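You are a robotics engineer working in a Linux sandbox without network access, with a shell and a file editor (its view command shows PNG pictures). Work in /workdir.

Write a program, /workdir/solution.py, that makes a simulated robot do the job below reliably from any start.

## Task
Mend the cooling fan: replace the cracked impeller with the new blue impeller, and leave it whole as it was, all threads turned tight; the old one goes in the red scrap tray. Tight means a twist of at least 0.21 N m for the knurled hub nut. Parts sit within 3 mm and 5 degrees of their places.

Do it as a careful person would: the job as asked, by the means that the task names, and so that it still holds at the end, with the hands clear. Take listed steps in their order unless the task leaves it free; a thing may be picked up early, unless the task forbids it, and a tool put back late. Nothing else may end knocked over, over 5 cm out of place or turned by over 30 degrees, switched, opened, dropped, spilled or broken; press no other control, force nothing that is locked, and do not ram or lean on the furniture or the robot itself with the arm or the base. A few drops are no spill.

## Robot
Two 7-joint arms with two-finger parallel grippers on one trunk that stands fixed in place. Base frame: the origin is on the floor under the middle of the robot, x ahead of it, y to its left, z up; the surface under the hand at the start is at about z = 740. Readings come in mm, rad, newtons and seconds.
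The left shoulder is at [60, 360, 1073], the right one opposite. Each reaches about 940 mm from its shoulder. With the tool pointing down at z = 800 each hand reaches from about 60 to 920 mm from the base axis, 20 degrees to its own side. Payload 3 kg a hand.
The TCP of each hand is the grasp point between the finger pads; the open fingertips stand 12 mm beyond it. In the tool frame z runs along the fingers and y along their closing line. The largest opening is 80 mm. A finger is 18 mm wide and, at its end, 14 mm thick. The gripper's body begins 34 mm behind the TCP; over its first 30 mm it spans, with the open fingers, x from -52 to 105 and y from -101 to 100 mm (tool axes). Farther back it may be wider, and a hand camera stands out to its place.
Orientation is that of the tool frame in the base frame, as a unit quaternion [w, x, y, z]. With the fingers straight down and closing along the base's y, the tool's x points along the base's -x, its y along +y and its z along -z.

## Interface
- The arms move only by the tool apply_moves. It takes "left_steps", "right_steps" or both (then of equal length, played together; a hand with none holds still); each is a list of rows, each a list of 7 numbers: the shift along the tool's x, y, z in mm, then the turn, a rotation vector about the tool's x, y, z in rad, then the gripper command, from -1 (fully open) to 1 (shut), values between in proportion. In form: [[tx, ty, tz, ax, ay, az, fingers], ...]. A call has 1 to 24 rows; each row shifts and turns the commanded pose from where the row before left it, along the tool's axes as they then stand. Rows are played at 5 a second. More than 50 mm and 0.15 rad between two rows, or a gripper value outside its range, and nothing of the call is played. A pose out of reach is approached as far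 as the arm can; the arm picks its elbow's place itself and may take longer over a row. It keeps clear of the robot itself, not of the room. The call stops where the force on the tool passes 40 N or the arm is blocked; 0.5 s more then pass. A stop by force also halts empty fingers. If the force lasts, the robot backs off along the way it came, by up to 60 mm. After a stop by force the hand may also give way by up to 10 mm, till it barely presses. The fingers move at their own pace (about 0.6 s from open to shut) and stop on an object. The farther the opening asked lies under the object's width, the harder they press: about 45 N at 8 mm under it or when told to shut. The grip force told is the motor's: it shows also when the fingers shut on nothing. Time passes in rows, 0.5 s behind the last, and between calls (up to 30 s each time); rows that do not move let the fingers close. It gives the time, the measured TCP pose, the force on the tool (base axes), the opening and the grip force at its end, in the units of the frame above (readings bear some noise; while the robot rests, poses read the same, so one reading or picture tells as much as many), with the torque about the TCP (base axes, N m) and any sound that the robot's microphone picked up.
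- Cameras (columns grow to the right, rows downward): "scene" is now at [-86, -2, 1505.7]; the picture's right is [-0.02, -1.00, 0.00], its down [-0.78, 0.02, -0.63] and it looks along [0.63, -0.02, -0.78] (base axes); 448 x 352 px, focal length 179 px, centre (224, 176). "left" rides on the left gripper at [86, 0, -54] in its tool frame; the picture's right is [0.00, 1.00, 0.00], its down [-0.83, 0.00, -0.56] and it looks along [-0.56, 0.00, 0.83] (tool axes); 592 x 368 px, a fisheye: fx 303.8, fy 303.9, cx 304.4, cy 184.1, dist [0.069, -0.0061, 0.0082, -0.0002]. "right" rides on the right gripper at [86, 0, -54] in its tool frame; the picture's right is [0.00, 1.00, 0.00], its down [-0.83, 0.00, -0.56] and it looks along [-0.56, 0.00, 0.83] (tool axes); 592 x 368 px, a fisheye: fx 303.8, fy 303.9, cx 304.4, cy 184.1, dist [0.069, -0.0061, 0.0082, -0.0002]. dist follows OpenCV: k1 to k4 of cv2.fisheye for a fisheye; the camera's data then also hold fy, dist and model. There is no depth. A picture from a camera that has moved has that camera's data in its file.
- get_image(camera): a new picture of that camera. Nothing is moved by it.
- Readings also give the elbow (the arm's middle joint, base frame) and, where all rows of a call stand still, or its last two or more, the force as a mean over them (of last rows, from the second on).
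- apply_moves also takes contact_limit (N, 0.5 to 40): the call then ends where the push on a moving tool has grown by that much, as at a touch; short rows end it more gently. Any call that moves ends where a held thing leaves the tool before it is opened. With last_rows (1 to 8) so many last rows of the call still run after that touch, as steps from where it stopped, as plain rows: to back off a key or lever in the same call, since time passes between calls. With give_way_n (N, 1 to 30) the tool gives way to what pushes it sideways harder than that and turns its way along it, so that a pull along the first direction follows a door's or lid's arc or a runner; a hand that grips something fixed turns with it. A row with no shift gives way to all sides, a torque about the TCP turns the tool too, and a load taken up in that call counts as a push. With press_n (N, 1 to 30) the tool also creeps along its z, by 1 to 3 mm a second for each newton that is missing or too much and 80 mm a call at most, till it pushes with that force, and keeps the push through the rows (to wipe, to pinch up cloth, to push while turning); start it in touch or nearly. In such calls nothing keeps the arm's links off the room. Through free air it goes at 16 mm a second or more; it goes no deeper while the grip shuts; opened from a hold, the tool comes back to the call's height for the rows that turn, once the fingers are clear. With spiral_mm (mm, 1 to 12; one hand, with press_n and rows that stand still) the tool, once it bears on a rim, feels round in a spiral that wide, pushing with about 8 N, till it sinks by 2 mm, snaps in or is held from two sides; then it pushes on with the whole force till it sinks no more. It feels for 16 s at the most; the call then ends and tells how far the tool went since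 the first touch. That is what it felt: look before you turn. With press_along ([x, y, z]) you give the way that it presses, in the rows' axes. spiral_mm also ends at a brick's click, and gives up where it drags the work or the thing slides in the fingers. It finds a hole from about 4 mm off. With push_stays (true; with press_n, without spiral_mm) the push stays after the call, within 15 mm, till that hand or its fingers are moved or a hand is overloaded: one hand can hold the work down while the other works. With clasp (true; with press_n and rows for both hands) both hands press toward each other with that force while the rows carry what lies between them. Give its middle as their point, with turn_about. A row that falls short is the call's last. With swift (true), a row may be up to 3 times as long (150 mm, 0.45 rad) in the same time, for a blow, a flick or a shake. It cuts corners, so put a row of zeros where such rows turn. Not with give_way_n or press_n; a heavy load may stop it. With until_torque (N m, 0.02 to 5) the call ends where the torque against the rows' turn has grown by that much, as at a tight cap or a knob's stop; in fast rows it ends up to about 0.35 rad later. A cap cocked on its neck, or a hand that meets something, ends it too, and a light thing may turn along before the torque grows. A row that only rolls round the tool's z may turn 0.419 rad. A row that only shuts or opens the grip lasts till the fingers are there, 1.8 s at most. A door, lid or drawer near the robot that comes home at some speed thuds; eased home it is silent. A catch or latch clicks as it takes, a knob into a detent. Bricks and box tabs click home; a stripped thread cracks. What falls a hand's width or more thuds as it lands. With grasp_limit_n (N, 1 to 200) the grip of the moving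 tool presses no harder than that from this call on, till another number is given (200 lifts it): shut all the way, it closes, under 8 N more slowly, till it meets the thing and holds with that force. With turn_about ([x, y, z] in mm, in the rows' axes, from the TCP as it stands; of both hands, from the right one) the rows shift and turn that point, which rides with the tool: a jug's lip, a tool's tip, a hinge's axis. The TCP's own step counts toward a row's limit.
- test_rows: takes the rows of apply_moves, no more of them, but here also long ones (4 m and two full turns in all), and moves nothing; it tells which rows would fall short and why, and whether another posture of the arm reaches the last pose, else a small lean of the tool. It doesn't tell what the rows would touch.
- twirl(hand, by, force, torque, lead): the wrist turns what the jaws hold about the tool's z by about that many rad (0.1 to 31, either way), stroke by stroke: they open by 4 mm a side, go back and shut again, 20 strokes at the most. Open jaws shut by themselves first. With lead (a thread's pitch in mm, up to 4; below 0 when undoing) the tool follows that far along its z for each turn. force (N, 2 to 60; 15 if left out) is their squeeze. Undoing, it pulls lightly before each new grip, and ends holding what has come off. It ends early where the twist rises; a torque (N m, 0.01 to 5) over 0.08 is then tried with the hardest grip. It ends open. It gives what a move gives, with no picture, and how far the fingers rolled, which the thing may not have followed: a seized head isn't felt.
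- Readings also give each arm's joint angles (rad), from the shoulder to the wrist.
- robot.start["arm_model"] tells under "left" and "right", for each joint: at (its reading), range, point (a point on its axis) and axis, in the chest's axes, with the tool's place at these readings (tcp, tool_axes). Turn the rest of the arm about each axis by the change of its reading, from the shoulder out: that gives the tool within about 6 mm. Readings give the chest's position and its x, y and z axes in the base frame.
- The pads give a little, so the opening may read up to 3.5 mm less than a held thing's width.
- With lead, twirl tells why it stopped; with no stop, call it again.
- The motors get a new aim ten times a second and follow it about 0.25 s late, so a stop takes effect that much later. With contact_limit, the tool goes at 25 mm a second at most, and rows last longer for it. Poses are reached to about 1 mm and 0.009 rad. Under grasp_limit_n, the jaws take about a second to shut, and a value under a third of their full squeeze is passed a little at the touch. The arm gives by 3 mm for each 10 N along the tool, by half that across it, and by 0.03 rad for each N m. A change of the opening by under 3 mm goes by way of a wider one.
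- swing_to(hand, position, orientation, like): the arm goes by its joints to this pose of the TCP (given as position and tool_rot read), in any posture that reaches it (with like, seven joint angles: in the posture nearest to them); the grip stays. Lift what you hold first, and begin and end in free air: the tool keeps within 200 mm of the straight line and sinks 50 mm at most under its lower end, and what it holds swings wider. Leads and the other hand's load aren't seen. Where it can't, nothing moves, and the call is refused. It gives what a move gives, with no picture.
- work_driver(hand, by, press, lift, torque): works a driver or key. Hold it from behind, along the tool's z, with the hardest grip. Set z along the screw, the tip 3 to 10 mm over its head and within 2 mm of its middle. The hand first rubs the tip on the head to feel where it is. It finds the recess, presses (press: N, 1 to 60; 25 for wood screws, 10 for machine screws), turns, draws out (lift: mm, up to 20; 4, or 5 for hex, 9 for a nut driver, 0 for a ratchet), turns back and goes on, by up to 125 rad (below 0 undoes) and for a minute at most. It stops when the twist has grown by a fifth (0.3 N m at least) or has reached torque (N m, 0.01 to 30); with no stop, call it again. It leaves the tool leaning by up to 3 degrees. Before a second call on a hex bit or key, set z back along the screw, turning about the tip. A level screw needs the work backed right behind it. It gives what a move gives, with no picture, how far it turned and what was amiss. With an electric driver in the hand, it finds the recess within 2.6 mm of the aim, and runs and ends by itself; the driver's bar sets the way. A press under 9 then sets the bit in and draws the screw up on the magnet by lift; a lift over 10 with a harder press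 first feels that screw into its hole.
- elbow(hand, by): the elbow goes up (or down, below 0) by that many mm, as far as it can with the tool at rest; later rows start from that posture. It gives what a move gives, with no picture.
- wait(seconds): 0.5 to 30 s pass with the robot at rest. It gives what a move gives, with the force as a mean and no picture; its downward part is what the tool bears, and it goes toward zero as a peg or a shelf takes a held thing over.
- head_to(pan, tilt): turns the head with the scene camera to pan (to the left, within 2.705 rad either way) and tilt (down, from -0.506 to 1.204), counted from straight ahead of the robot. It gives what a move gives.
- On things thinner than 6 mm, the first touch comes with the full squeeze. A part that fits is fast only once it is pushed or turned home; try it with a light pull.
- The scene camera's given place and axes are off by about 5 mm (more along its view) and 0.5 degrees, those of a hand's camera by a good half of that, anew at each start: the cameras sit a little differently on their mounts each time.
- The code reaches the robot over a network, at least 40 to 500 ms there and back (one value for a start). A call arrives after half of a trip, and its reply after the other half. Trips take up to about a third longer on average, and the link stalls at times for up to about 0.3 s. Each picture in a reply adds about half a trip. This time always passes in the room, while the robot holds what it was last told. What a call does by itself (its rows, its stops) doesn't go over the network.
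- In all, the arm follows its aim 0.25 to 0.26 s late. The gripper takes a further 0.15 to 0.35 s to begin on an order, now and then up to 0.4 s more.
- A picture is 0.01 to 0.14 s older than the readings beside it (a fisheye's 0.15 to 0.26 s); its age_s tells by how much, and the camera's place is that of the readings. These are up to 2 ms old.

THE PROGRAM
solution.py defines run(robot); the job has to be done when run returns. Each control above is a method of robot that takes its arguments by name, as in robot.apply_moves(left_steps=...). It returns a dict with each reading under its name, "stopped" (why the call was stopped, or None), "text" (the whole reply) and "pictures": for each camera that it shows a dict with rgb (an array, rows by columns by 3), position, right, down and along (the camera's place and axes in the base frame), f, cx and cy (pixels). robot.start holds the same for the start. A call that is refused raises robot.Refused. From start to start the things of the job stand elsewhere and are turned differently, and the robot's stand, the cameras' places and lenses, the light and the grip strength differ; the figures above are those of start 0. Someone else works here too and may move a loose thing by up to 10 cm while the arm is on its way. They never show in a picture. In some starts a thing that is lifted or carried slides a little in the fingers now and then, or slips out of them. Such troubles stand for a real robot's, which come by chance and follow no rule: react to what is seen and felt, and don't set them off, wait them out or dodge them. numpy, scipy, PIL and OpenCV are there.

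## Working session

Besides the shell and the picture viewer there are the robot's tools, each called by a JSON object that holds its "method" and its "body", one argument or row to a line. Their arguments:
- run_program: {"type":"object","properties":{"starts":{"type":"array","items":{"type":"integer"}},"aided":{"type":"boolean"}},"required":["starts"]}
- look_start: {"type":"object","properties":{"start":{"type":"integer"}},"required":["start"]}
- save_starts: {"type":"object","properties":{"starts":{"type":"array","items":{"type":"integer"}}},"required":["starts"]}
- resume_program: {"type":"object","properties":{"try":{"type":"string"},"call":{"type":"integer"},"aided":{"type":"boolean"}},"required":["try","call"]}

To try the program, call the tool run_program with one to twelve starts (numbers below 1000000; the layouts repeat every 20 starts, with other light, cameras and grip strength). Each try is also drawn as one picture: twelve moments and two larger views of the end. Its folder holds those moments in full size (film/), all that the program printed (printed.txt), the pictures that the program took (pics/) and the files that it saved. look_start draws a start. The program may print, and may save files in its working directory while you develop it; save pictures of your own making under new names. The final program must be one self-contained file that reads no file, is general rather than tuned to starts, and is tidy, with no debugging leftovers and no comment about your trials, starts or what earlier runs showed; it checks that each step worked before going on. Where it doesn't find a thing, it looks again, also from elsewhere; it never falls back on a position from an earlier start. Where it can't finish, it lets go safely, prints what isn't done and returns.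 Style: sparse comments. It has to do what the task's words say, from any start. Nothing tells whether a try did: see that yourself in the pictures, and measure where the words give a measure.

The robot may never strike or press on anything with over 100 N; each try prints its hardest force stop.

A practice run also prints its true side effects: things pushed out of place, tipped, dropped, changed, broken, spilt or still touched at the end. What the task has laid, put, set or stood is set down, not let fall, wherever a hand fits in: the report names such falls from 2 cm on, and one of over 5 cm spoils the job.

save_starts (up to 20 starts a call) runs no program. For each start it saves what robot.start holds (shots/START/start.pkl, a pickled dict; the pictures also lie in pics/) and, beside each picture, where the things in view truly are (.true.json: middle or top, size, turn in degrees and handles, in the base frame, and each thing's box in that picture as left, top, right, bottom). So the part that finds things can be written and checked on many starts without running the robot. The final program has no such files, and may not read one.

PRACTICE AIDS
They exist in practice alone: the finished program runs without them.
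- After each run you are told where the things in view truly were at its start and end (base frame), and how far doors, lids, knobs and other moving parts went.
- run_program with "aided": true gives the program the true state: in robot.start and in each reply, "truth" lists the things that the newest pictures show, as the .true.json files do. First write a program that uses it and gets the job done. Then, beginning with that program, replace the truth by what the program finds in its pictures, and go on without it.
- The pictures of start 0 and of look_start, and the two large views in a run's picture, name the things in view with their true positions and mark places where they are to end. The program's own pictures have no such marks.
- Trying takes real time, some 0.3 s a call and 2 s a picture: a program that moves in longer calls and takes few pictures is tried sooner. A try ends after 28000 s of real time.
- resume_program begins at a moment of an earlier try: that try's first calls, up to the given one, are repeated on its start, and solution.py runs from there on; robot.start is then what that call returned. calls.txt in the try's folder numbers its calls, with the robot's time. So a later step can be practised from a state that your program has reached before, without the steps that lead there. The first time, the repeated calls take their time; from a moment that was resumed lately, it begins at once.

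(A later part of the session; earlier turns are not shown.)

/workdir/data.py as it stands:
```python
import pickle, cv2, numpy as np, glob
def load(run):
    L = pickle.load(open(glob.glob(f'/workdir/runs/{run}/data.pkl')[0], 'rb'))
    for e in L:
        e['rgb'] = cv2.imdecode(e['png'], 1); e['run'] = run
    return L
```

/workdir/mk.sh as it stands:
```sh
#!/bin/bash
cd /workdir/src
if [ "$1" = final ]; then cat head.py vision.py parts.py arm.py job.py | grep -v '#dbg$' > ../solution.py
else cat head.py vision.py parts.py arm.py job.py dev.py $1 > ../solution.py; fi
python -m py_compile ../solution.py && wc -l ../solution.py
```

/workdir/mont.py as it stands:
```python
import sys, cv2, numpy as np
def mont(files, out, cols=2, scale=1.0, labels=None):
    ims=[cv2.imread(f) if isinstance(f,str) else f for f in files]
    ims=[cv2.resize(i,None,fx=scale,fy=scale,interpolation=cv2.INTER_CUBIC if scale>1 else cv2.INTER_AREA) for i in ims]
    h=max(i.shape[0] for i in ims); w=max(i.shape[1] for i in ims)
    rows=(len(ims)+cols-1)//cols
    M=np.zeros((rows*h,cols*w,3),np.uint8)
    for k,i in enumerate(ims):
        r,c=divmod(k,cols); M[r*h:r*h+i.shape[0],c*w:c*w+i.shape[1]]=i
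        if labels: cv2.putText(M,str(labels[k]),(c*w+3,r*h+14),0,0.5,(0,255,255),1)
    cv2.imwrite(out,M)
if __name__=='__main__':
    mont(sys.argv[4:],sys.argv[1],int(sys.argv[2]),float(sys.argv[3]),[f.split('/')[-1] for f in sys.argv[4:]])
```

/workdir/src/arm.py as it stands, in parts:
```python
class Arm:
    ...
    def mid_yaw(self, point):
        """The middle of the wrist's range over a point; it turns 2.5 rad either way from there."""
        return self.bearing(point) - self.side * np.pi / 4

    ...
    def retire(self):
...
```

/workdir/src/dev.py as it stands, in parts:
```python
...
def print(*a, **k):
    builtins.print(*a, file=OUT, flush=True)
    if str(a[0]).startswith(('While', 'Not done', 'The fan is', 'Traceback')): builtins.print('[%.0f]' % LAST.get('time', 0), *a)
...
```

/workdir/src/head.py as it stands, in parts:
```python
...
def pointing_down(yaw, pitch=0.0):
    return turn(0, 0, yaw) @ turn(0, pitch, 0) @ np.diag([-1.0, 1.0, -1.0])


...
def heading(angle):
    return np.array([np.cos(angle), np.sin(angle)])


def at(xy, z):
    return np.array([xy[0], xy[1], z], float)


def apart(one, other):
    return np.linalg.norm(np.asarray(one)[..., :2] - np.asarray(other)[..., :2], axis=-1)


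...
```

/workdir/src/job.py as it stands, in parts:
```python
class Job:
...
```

{"method": "run_program", "body": {
  "starts": [0,3,5,7,8,13,14,17],
  "aided": true
}}

```text
start 0: the program ran to its end; ended at 1524 s after 889 calls; force stops 0; side effects: none; picture: runs/045_start0/film.png
truly, at the start (base frame, mm): fan housing middle [479.0, 3.0, 770.0], turned -108.0 degrees; blue impeller middle [591.0, 336.0, 756.0], turned -85.0 degrees; knurled hub nut middle [479.0, 3.0, 795.0], turned -108.0 degrees; finger guard middle [479.0, 3.0, 808.0], turned -108.0 degrees; cracked impeller middle [479.0, 3.0, 772.0], turned -108.0 degrees; red scrap tray top [592.0, -272.0, 744.0], turned -99.0 degrees; red scrap tray middle [592.0, -272.0, 754.0], turned -99.0 degrees; leaflet middle [851.0, 12.0, 873.0], turned -80.0 degrees
truly, at the end (base frame, mm): fan housing middle [474.0, 9.0, 770.0], turned -106.0 degrees; blue impeller middle [591.0, 336.0, 756.0], turned -85.0 degrees; knurled hub nut middle [399.0, 379.0, 747.0], turned -136.0 degrees; finger guard middle [360.0, 196.0, 758.0], turned -73.0 degrees; cracked impeller middle [474.0, 8.0, 772.0], turned -118.0 degrees; red scrap tray top [604.0, -275.0, 744.0], turned -101.0 degrees; red scrap tray middle [604.0, -275.0, 754.0], turned -101.0 degrees
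r51 z754 t90->z747 t0(0); r40 z776 t127->z747 t0(1); r145 z747 t180->z747 t0(1); r58 z773 t119->z747 t0(0); r57 z747 t180->z747 t0(1)

start 3: the program ran to its end; ended at 2222 s after 1237 calls; force stops 0; side effects: none; picture: runs/045_start3/film.png
truly, at the start (base frame, mm): fan housing middle [615.0, -60.0, 770.0], turned -78.0 degrees; blue impeller middle [659.0, 188.0, 756.0], turned 98.0 degrees; knurled hub nut middle [615.0, -60.0, 795.0], turned -78.0 degrees; finger guard middle [615.0, -60.0, 808.0], turned -78.0 degrees; cracked impeller middle [615.0, -60.0, 772.0], turned -78.0 degrees; red scrap tray top [609.0, -312.0, 744.0], turned -103.0 degrees; red scrap tray middle [609.0, -312.0, 754.0], turned -103.0 degrees; leaflet middle [909.0, 58.0, 873.0], turned -91.0 degrees
truly, at the end (base frame, mm): fan housing middle [613.0, -60.0, 770.0], turned -82.0 degrees; blue impeller middle [659.0, 188.0, 756.0], turned 98.0 degrees; knurled hub nut middle [556.0, -71.0, 756.0], turned -169.0 degrees; finger guard middle [404.0, -140.0, 758.0], turned -99.0 degrees; cracked impeller middle [614.0, -61.0, 772.0], turned -68.0 degrees; red scrap tray top [609.0, -312.0, 744.0], turned -103.0 degrees; red scrap tray middle [609.0, -312.0, 754.0], turned -103.0 degrees
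r47 z753 t59->z747 t0(2); r54 z753 t51->z747 t0(0); r201 z747 t0->z747 t0(0); r48 z753 t56->z747 t0(0); r60 z760 t74->z756 t34(None)

start 5: the program ran to its end; ended at 1409 s after 873 calls; force stops 1, the hardest at 40 N; side effects: none; picture: runs/045_start5/film.png
truly, at the start (base frame, mm): fan housing middle [660.0, 49.0, 770.0], turned -103.0 degrees; blue impeller middle [691.0, 275.0, 756.0], turned -95.0 degrees; knurled hub nut middle [660.0, 49.0, 795.0], turned -103.0 degrees; finger guard middle [660.0, 49.0, 808.0], turned -103.0 degrees; cracked impeller middle [660.0, 49.0, 772.0], turned -103.0 degrees; red scrap tray top [631.0, -271.0, 744.0], turned -111.0 degrees; red scrap tray middle [631.0, -271.0, 754.0], turned -111.0 degrees; leaflet middle [908.0, -5.0, 873.0], turned -92.0 degrees
truly, at the end (base frame, mm): fan housing middle [661.0, 54.0, 770.0], turned -102.0 degrees; blue impeller middle [691.0, 275.0, 756.0], turned -95.0 degrees; knurled hub nut middle [521.0, 350.0, 747.0], turned 60.0 degrees; finger guard middle [470.0, 171.0, 758.0], turned -63.0 degrees; cracked impeller middle [661.0, 54.0, 772.0], turned -102.0 degrees; red scrap tray top [631.0, -271.0, 744.0], turned -111.0 degrees; red scrap tray middle [631.0, -271.0, 754.0], turned -111.0 degrees
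r56 z754 t90->z747 t0(1); r60 z777 t122->z747 t0(1); r151 z747 t0->z747 t0(0); r43 z782 t121->z747 t0(1); r56 z754 t90->z747 t0(1)

start 7: the program ran to its end; ended at 1173 s after 761 calls; force stops 0; side effects: none; picture: runs/045_start7/film.png
truly, at the start (base frame, mm): fan housing middle [617.0, -36.0, 770.0], turned -91.0 degrees; blue impeller middle [479.0, 182.0, 756.0], turned -78.0 degrees; knurled hub nut middle [617.0, -36.0, 795.0], turned -91.0 degrees; finger guard middle [617.0, -36.0, 808.0], turned -91.0 degrees; cracked impeller middle [617.0, -36.0, 772.0], turned -91.0 degrees; red scrap tray top [504.0, -273.0, 744.0], turned -99.0 degrees; red scrap tray middle [504.0, -273.0, 754.0], turned -99.0 degrees; leaflet middle [873.0, -66.0, 873.0], turned -84.0 degrees
truly, at the end (base frame, mm): fan housing middle [610.0, -39.0, 770.0], turned -89.0 degrees; blue impeller middle [479.0, 182.0, 756.0], turned -78.0 degrees; knurled hub nut middle [354.0, -191.0, 747.0], turned 6.0 degrees; finger guard middle [390.0, -49.0, 758.0], turned -91.0 degrees; cracked impeller middle [610.0, -40.0, 772.0], turned -84.0 degrees; red scrap tray top [504.0, -273.0, 744.0], turned -99.0 degrees; red scrap tray middle [504.0, -273.0, 754.0], turned -99.0 degrees
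r54 z752 t50->z747 t0(0); r52 z754 t90->z747 t0(0); r288 z747 t180->z747 t0(0); r52 z753 t55->z747 t0(0); r64 z774 t98->z747 t0(0)

start 8: the program ran to its end; ended at 1208 s after 782 calls; force stops 0; side effects: none; picture: runs/045_start8/film.png
truly, at the start (base frame, mm): fan housing middle [499.0, 31.0, 770.0], turned -56.0 degrees; blue impeller middle [561.0, 265.0, 756.0], turned 178.0 degrees; knurled hub nut middle [499.0, 31.0, 795.0], turned -56.0 degrees; finger guard middle [499.0, 31.0, 808.0], turned -56.0 degrees; cracked impeller middle [499.0, 31.0, 772.0], turned -56.0 degrees; red scrap tray top [556.0, -217.0, 744.0], turned -102.0 degrees; red scrap tray middle [556.0, -217.0, 754.0], turned -102.0 degrees; leaflet middle [824.0, 77.0, 873.0], turned -88.0 degrees
truly, at the end (base frame, mm): fan housing middle [494.0, 37.0, 770.0], turned -46.0 degrees; blue impeller middle [565.0, 259.0, 756.0], turned -178.0 degrees; knurled hub nut middle [355.0, -139.0, 747.0], turned -85.0 degrees; finger guard middle [357.0, 205.0, 758.0], turned -20.0 degrees; cracked impeller middle [494.0, 37.0, 772.0], turned -42.0 degrees; red scrap tray top [565.0, -219.0, 744.0], turned -103.0 degrees; red scrap tray middle [565.0, -219.0, 754.0], turned -103.0 degrees
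r54 z754 t90->z747 t0(0); r61 z778 t87->z747 t0(0); r200 z754 t90->z747 t0(0); r56 z747 t0->z747 t0(0); r59 z756 t120->z747 t0(0)

start 13: the program ran to its end; ended at 1665 s after 1016 calls; force stops 0; side effects: none; picture: runs/045_start13/film.png
truly, at the start (base frame, mm): fan housing middle [612.0, -16.0, 770.0], turned -73.0 degrees; blue impeller middle [400.0, 93.0, 756.0], turned -13.0 degrees; knurled hub nut middle [612.0, -16.0, 795.0], turned -73.0 degrees; finger guard middle [612.0, -16.0, 808.0], turned -73.0 degrees; cracked impeller middle [612.0, -16.0, 772.0], turned -73.0 degrees; red scrap tray top [605.0, -283.0, 744.0], turned -65.0 degrees; red scrap tray middle [605.0, -283.0, 754.0], turned -65.0 degrees; leaflet middle [864.0, 5.0, 873.0], turned -93.0 degrees
truly, at the end (base frame, mm): fan housing middle [607.0, -17.0, 770.0], turned -74.0 degrees; blue impeller middle [402.0, 91.0, 756.0], turned 1.0 degrees; knurled hub nut middle [409.0, -320.0, 747.0], turned -161.0 degrees; finger guard middle [415.0, -130.0, 758.0], turned -114.0 degrees; cracked impeller middle [607.0, -17.0, 772.0], turned -74.0 degrees; red scrap tray top [605.0, -283.0, 744.0], turned -65.0 degrees; red scrap tray middle [605.0, -283.0, 754.0], turned -65.0 degrees
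r58 z754 t90->z747 t0(0); r58 z748 t7->z747 t0(0); r270 z755 t133->z747 t0(1); r48 z778 t80->z747 t0(0); r45 z776 t71->z747 t0(3)

start 14: the program ran to its end; ended at 1272 s after 858 calls; force stops 0; side effects: none; picture: runs/045_start14/film.png
truly, at the start (base frame, mm): fan housing middle [747.0, -117.0, 770.0], turned -74.0 degrees; blue impeller middle [763.0, 113.0, 756.0], turned -180.0 degrees; knurled hub nut middle [747.0, -117.0, 795.0], turned -74.0 degrees; finger guard middle [747.0, -117.0, 808.0], turned -74.0 degrees; cracked impeller middle [748.0, -117.0, 772.0], turned -74.0 degrees; red scrap tray top [610.0, -348.0, 744.0], turned -86.0 degrees; red scrap tray middle [610.0, -348.0, 754.0], turned -86.0 degrees
truly, at the end (base frame, mm): fan housing middle [748.0, -119.0, 770.0], turned -75.0 degrees; blue impeller middle [763.0, 113.0, 756.0], turned -180.0 degrees; knurled hub nut middle [433.0, -300.0, 747.0], turned 102.0 degrees; finger guard middle [520.0, -133.0, 758.0], turned -82.0 degrees; cracked impeller middle [748.0, -119.0, 772.0], turned -74.0 degrees; red scrap tray top [610.0, -348.0, 744.0], turned -86.0 degrees; red scrap tray middle [610.0, -348.0, 754.0], turned -86.0 degrees
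r56 z753 t51->z747 t0(0); r49 z748 t6->z747 t0(0); r251 z747 t180->z747 t0(0); r55 z747 t0->z747 t0(1); r46 z756 t118->z747 t0(0)

start 17: the program ran to its end; ended at 877 s after 534 calls; force stops 0; side effects: none; picture: runs/045_start17/film.png
truly, at the start (base frame, mm): fan housing middle [568.0, -49.0, 770.0], turned -69.0 degrees; blue impeller middle [632.0, 222.0, 756.0], turned 30.0 degrees; knurled hub nut middle [568.0, -49.0, 795.0], turned -69.0 degrees; finger guard middle [568.0, -49.0, 808.0], turned -69.0 degrees; cracked impeller middle [568.0, -49.0, 772.0], turned -69.0 degrees; red scrap tray top [610.0, -277.0, 744.0], turned -91.0 degrees; red scrap tray middle [610.0, -277.0, 754.0], turned -91.0 degrees; leaflet middle [900.0, -116.0, 873.0], turned -98.0 degrees
truly, at the end (base frame, mm): fan housing middle [562.0, -52.0, 770.0], turned -67.0 degrees; blue impeller middle [632.0, 222.0, 756.0], turned 30.0 degrees; knurled hub nut middle [397.0, 100.0, 747.0], turned 11.0 degrees; finger guard middle [396.0, -194.0, 758.0], turned -107.0 degrees; cracked impeller middle [561.0, -52.0, 772.0], turned -68.0 degrees; red scrap tray top [610.0, -277.0, 744.0], turned -91.0 degrees; red scrap tray middle [610.0, -277.0, 754.0], turned -91.0 degrees
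r50 z782 t0->z747 t0(0); r60 z781 t7->z747 t0(0); r287 z747 t180->z747 t0(0); r59 z782 t6->z747 t0(0); r44 z776 t63->z747 t0(0)
```

```bash
cd /workdir; for s in 0 3 5 13 14; do echo "== $s"; grep -h "^Trouble" runs/045_start$s/log.txt | cut -c9-120 | uniq -c; done; echo; F='sed s/array//g;s/\x27//g;s/fun.*true,/true/'; awk '/right 4/{f=1} f' runs/045_start3/log.txt | grep "sighted\|grasp\|##\|Trouble\|put" | $F | cut -c1-110 | head -14;  grep -B4 -A1 "passed its limit" runs/045_start5/log.txt | $F | cut -c1-130; python - <<'E'
from lib import *
for run in ('045_start0','045_start8','045_start13'):
    d=load(run); last={}
    for k,e in enumerate(d):
        for n in ('tray','new','housing'):
            t=e['truth'].get(n)
            if not t: continue
            if n in last and n!='housing' and apart(t['centre'],last[n][0])>2.5: print(run,n,last[n],'->',t['centre'],k,e['label'],e['phase'],int(e['time']),e['truth'].get('nut',{}).get('centre'))
            last[n]=(t['centre'],k,e['label'],e['truth'].get('nut',{}).get('centre'))
E
grep "grasp housing\|hold housing" runs/045_start8/log.txt | cut -c1-100
```

```text
== 0
      1  drop 0: the nut isn't under the hand
      1  drop 0: the nut slipped out of the left hand
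      1  right 1: the nut slipped out of the left hand
      1  right 2: the nut slipped out of the right hand
      1  right 4: the left hand can't get to [ 480. -204.  836.]
== 3
      2  right 0: the nut slipped out of the right hand
      1  right 4: the nut isn't to be found
      2  right 4: the housing slipped out of the right hand
      3  right 4: the nut isn't to be found
== 5
      1  right 0: the nut slipped out of the left hand
      1  right 1: the nut slipped out of the left hand
      1  drop 2: the nut slipped out of the left hand
      1  right 3: the fingers missed the nut
      1  right 4: the housing slipped out of the left hand
== 13
      1  nut: the nut slipped out of the right hand
      1  drop 1: the nut isn't under the hand
      1  drop 1: the nut slipped out of the left hand
      1  drop 1: the right hand can't get to [495. 181. 836.]
      1  right 2: the right hand can't get to [495. 180. 837.]
      1  drop 3: the nut slipped out of the right hand
      2  right 4: the nut slipped out of the left hand
      1  right 4: the right hand can't get to [495. 180. 836.]
== 14
      1  nut: the nut slipped out of the right hand
      1  drop 3: the nut slipped out of the right hand
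      1  right 3: the housing slipped out of the right hand

   ## right 476.6 [585.5 -27.  822.1] stopped in row 8 (right hand): the held thing left the tool; the command
Trouble: right 0: the nut slipped out of the right hand
[502]   sighted 56 disc [551.54 -59.64 747.  ] lean 180 dir 0 true [551.0, -59.0, 747.0], t, 180)
[517]   sighted 59 disc [551.5  -59.23 747.  ] lean 180 dir 0 true [551.0, -59.0, 747.0], t, 180)
[527]   grasp nut False [-0.77  0.29 -0.76] 26.8 [-50.07   5.64]
[541]   put nut 14.89
[557]   grasp housing False [ 0.16  0.34 -0.6 ] 7.2 [0. 0.]
[571]   put housing 0.28
[589]   sighted 66 disc [ 409.44 -329.6   747.  ] lean 180 dir 0 true [409.0, -330.0, 747.0], t, 180)
[604]   grasp nut False [-0.04 -0.4   0.3 ] 26.6 [0. 0.]
Trouble: right 0: the nut slipped out of the right hand
[629]   sighted 70 disc [ 404.74 -296.88  747.  ] lean 180 dir 0 true [404.0, -297.0, 747.0], t, 180)
[644]   grasp nut False [ 0.36  0.38 -0.  ] 26.6 [0. 0.]
[697]   put nut 0.2
[837] state: housing [660, 53, 770] -102 t0; new [691, 275, 756] -95 t0; nut [532, -26, 747] -49 t0; guard [470, 171, 758] -63 t0;
===== right 2
[842]   home left [ 0.07 -0.02 -0.09  0.03 -0.09  0.02  0.01]
[856]   sighted 107 disc [531.75 -25.46 747.  ] lean 0 dir -0 true [532.0, -26.0, 747.0], t, 0)
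   ## right 865.5 [532.6 -26.7 753.6] stopped in row 16 (right hand): the force on the tool passed its limit at 40 N (the readings
[867]   grasp nut True [ 1.85 -0.7  -0.72] 26.8 [211.29   8.11]
045_start0 tray ([592.0, -272.0, 754.0], 115, 'free_spot<park', [452.0, -9.0, 959.0]) -> [604.0, -275.0, 754.0] 116 sight_nut<right_nut right 2 941 [479.0, -207.0, 747.0]
045_start8 new ([561.0, 265.0, 756.0], 91, 'sight_nut<right_nut', [604.0, 200.0, 754.0]) -> [565.0, 259.0, 756.0] 92 check_hold<lift right 2 656 [608.0, 200.0, 836.0]
045_start8 tray ([556.0, -217.0, 754.0], 160, 'free_spot<park', [450.0, -6.0, 961.0]) -> [565.0, -219.0, 754.0] 161 sight_nut<right_nut right 4 1148 [440.0, -166.0, 747.0]
045_start13 new ([400.0, 93.0, 756.0], 128, 'check_hold<lift', [495.0, 180.0, 828.0]) -> [402.0, 91.0, 756.0] 129 trial<run drop 2 943 [410.0, 168.0, 755.0]
[339]   grasp housing False [ 0.74  0.29 -0.1 ] 7.3 [0. 0.]
[344]   hold housing [ 0.63  0.08 61.68] [-0.38 -0.58 -0.  ]
[418]   grasp housing False [ 0.49  0.   -1.5 ] 7.3 [0. 0.]
[422]   hold housing [-0.01  0.22 60.28] [-0.12 -0.51  0.11]
[807]   grasp housing False [-0.47  1.22 -1.6 ] 7.2 [0. 0.]
[811]   hold housing [-0.96  0.2  60.03] [-0.11 -0.59 -0.23]
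[886]   grasp housing False [-0.34  1.11  1.8 ] 7.2 [0. 0.]
[891]   hold housing [-0.8   0.04 63.21] [-0.11 -0.53 -0.  ]
[977]   grasp housing False [-0.01 -0.85  1.3 ] 7.3 [0. 0.]
[982]   hold housing [ 0.03  0.2  63.  ] [-0.13 -0.5  -0.  ]
[1053]   grasp housing False [-0.44  0.44 -0.8 ] 7.3 [0. 0.]
[1057]   hold housing [-0.76  0.34 60.72] [-0.15 -0.51  0.23]
```

```bash
cd /workdir && cat > src/x7.py <<'E'

def trial(robot):
    job = Job(robot)
    for arm in job.arms: arm.retire()
    for arm in job.arms:
        for yawname in ('zero', 'mid', 'mid+1.5'):
            out = []
            for stretch in (420, 560, 700):
                limit = 0
                for deg in range(35, 80, 5):
                    xy = np.array([60, 360 * arm.side]) + stretch * heading(-arm.side * np.radians(deg))
                    yaw = {'zero': 0.0, 'mid': arm.mid_yaw(xy), 'mid+1.5': arm.mid_yaw(xy) + 1.5 * arm.side}[yawname]
                    A = pointing_down(yaw)
                    rows = [[*map(float, arm.axes.T @ (at(xy, 860) - arm.place)), *map(float, Rotation.from_matrix(arm.axes.T @ A).as_rotvec()), -1], [0, 0, 106, 0, 0, 0, -1]]
                    text = robot.test_rows(**{arm.name + '_steps': rows})['text']
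                    if deg == 35 and stretch == 420 or 'short' in text and 'fall short' in text: print(arm.name, yawname, stretch, deg, text[:260])
                    if 'at its end' in text or 'out of reach' in text or 'itself' in text: break
                    limit = deg
                out.append(limit)
            builtins.print(arm.name, yawname, out)
_run = trial
E
./mk.sh x7.py
```

```text
1239 ../solution.py
```

{"method": "run_program", "body": {
  "starts": [0],
  "aided": true
}}

```text
start 0: the program ran to its end; ended at 40 s after 164 calls; force stops 0; side effects: none; picture: runs/046_start0/film.png
truly, at the start (base frame, mm): fan housing middle [479.0, 3.0, 770.0], turned -108.0 degrees; blue impeller middle [591.0, 336.0, 756.0], turned -85.0 degrees; knurled hub nut middle [479.0, 3.0, 795.0], turned -108.0 degrees; finger guard middle [479.0, 3.0, 808.0], turned -108.0 degrees; cracked impeller middle [479.0, 3.0, 772.0], turned -108.0 degrees; red scrap tray top [592.0, -272.0, 744.0], turned -99.0 degrees; red scrap tray middle [592.0, -272.0, 754.0], turned -99.0 degrees; leaflet middle [851.0, 12.0, 873.0], turned -80.0 degrees
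truly, at the end (base frame, mm): fan housing middle [479.0, 3.0, 770.0], turned -108.0 degrees; blue impeller middle [591.0, 336.0, 756.0], turned -85.0 degrees; knurled hub nut middle [479.0, 3.0, 795.0], turned -108.0 degrees; finger guard middle [479.0, 3.0, 808.0], turned -108.0 degrees; cracked impeller middle [479.0, 3.0, 772.0], turned -108.0 degrees; red scrap tray top [592.0, -272.0, 744.0], turned -99.0 degrees; red scrap tray middle [592.0, -272.0, 754.0], turned -99.0 degrees
left zero [75, 75, 75]
left mid [75, 75, 75]
left mid+1.5 [75, 75, 75]
right zero [75, 75, 75]
right mid [75, 75, 75]
right mid+1.5 [75, 75, 75]
```

```bash
cd /workdir && head -c 1500 runs/046_start0/log.txt; grep -h -B4 "can't get to" runs/045_start13/log.txt runs/045_start0/log.txt | grep "##" | cut -c1-330 | sed 's/out of reach, approached as far as the arm can//' | awk 'NR%4==0'
```

```text
[2]   home left [-0.   -0.01 -0.01  0.03 -0.06  0.02 -0.01]
[4]   home right [ 0.01 -0.01 -0.02  0.02 -0.06  0.02 -0.01]
left zero 420 35 every row is in reach
left zero 700 75 left hand would fall short: row 2 (row 2: the arm would meet the robot's body; short by 56.0 mm and 0.0 rad; no clear posture reaches the last pose from here; it does with the tool turned by [0.0, 0.262, 0.0] rad about the base axes)
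left mid 420 35 every row is in reach
left mid+1.5 420 35 every row is in reach
right zero 420 35 every row is in reach
right zero 700 75 right hand would fall short: row 1, 2 (row 1: the arm would meet the other arm; short by 13.0 mm and 0.0 rad; no clear posture reaches the last pose from here; it does with the tool turned by [0.0, 0.262, 0.0] rad about the base axes)
right mid 420 35 every row is in reach
right mid+1.5 420 35 every row is in reach
right mid+1.5 700 75 right hand would fall short: row 1 (row 1: the arm would meet the other arm; short by 13.0 mm and 0.017 rad; another posture of the arm reaches the last pose)
   ## right 642.6 [487.7 148.5 856.4] right hand : row 1 (row 1: joint 1, 2 at its end (1 is at the shoulder); short by 12.0 mm and 0.087 rad)
   ## right 1108.2 [488.2 148.3 856.6] right hand : row 1 (row 1: joint 1, 2 at its end (1 is at the shoulder); short by 13.0 mm and 0.087 rad)
   ## right 1619.6 [488.3 147.  855. ] right hand : row 1 (row 1: joint 1 at its end (1 is at the shoulder); short by 13.0 mm and 0.087 rad)
   ## left 1476.5 [ 473.4 -159.3  861. ] left hand : row 1 (row 1: joint 1, 2 at its end (1 is at the shoulder); short by 13.0 mm and 0.087 rad)
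```

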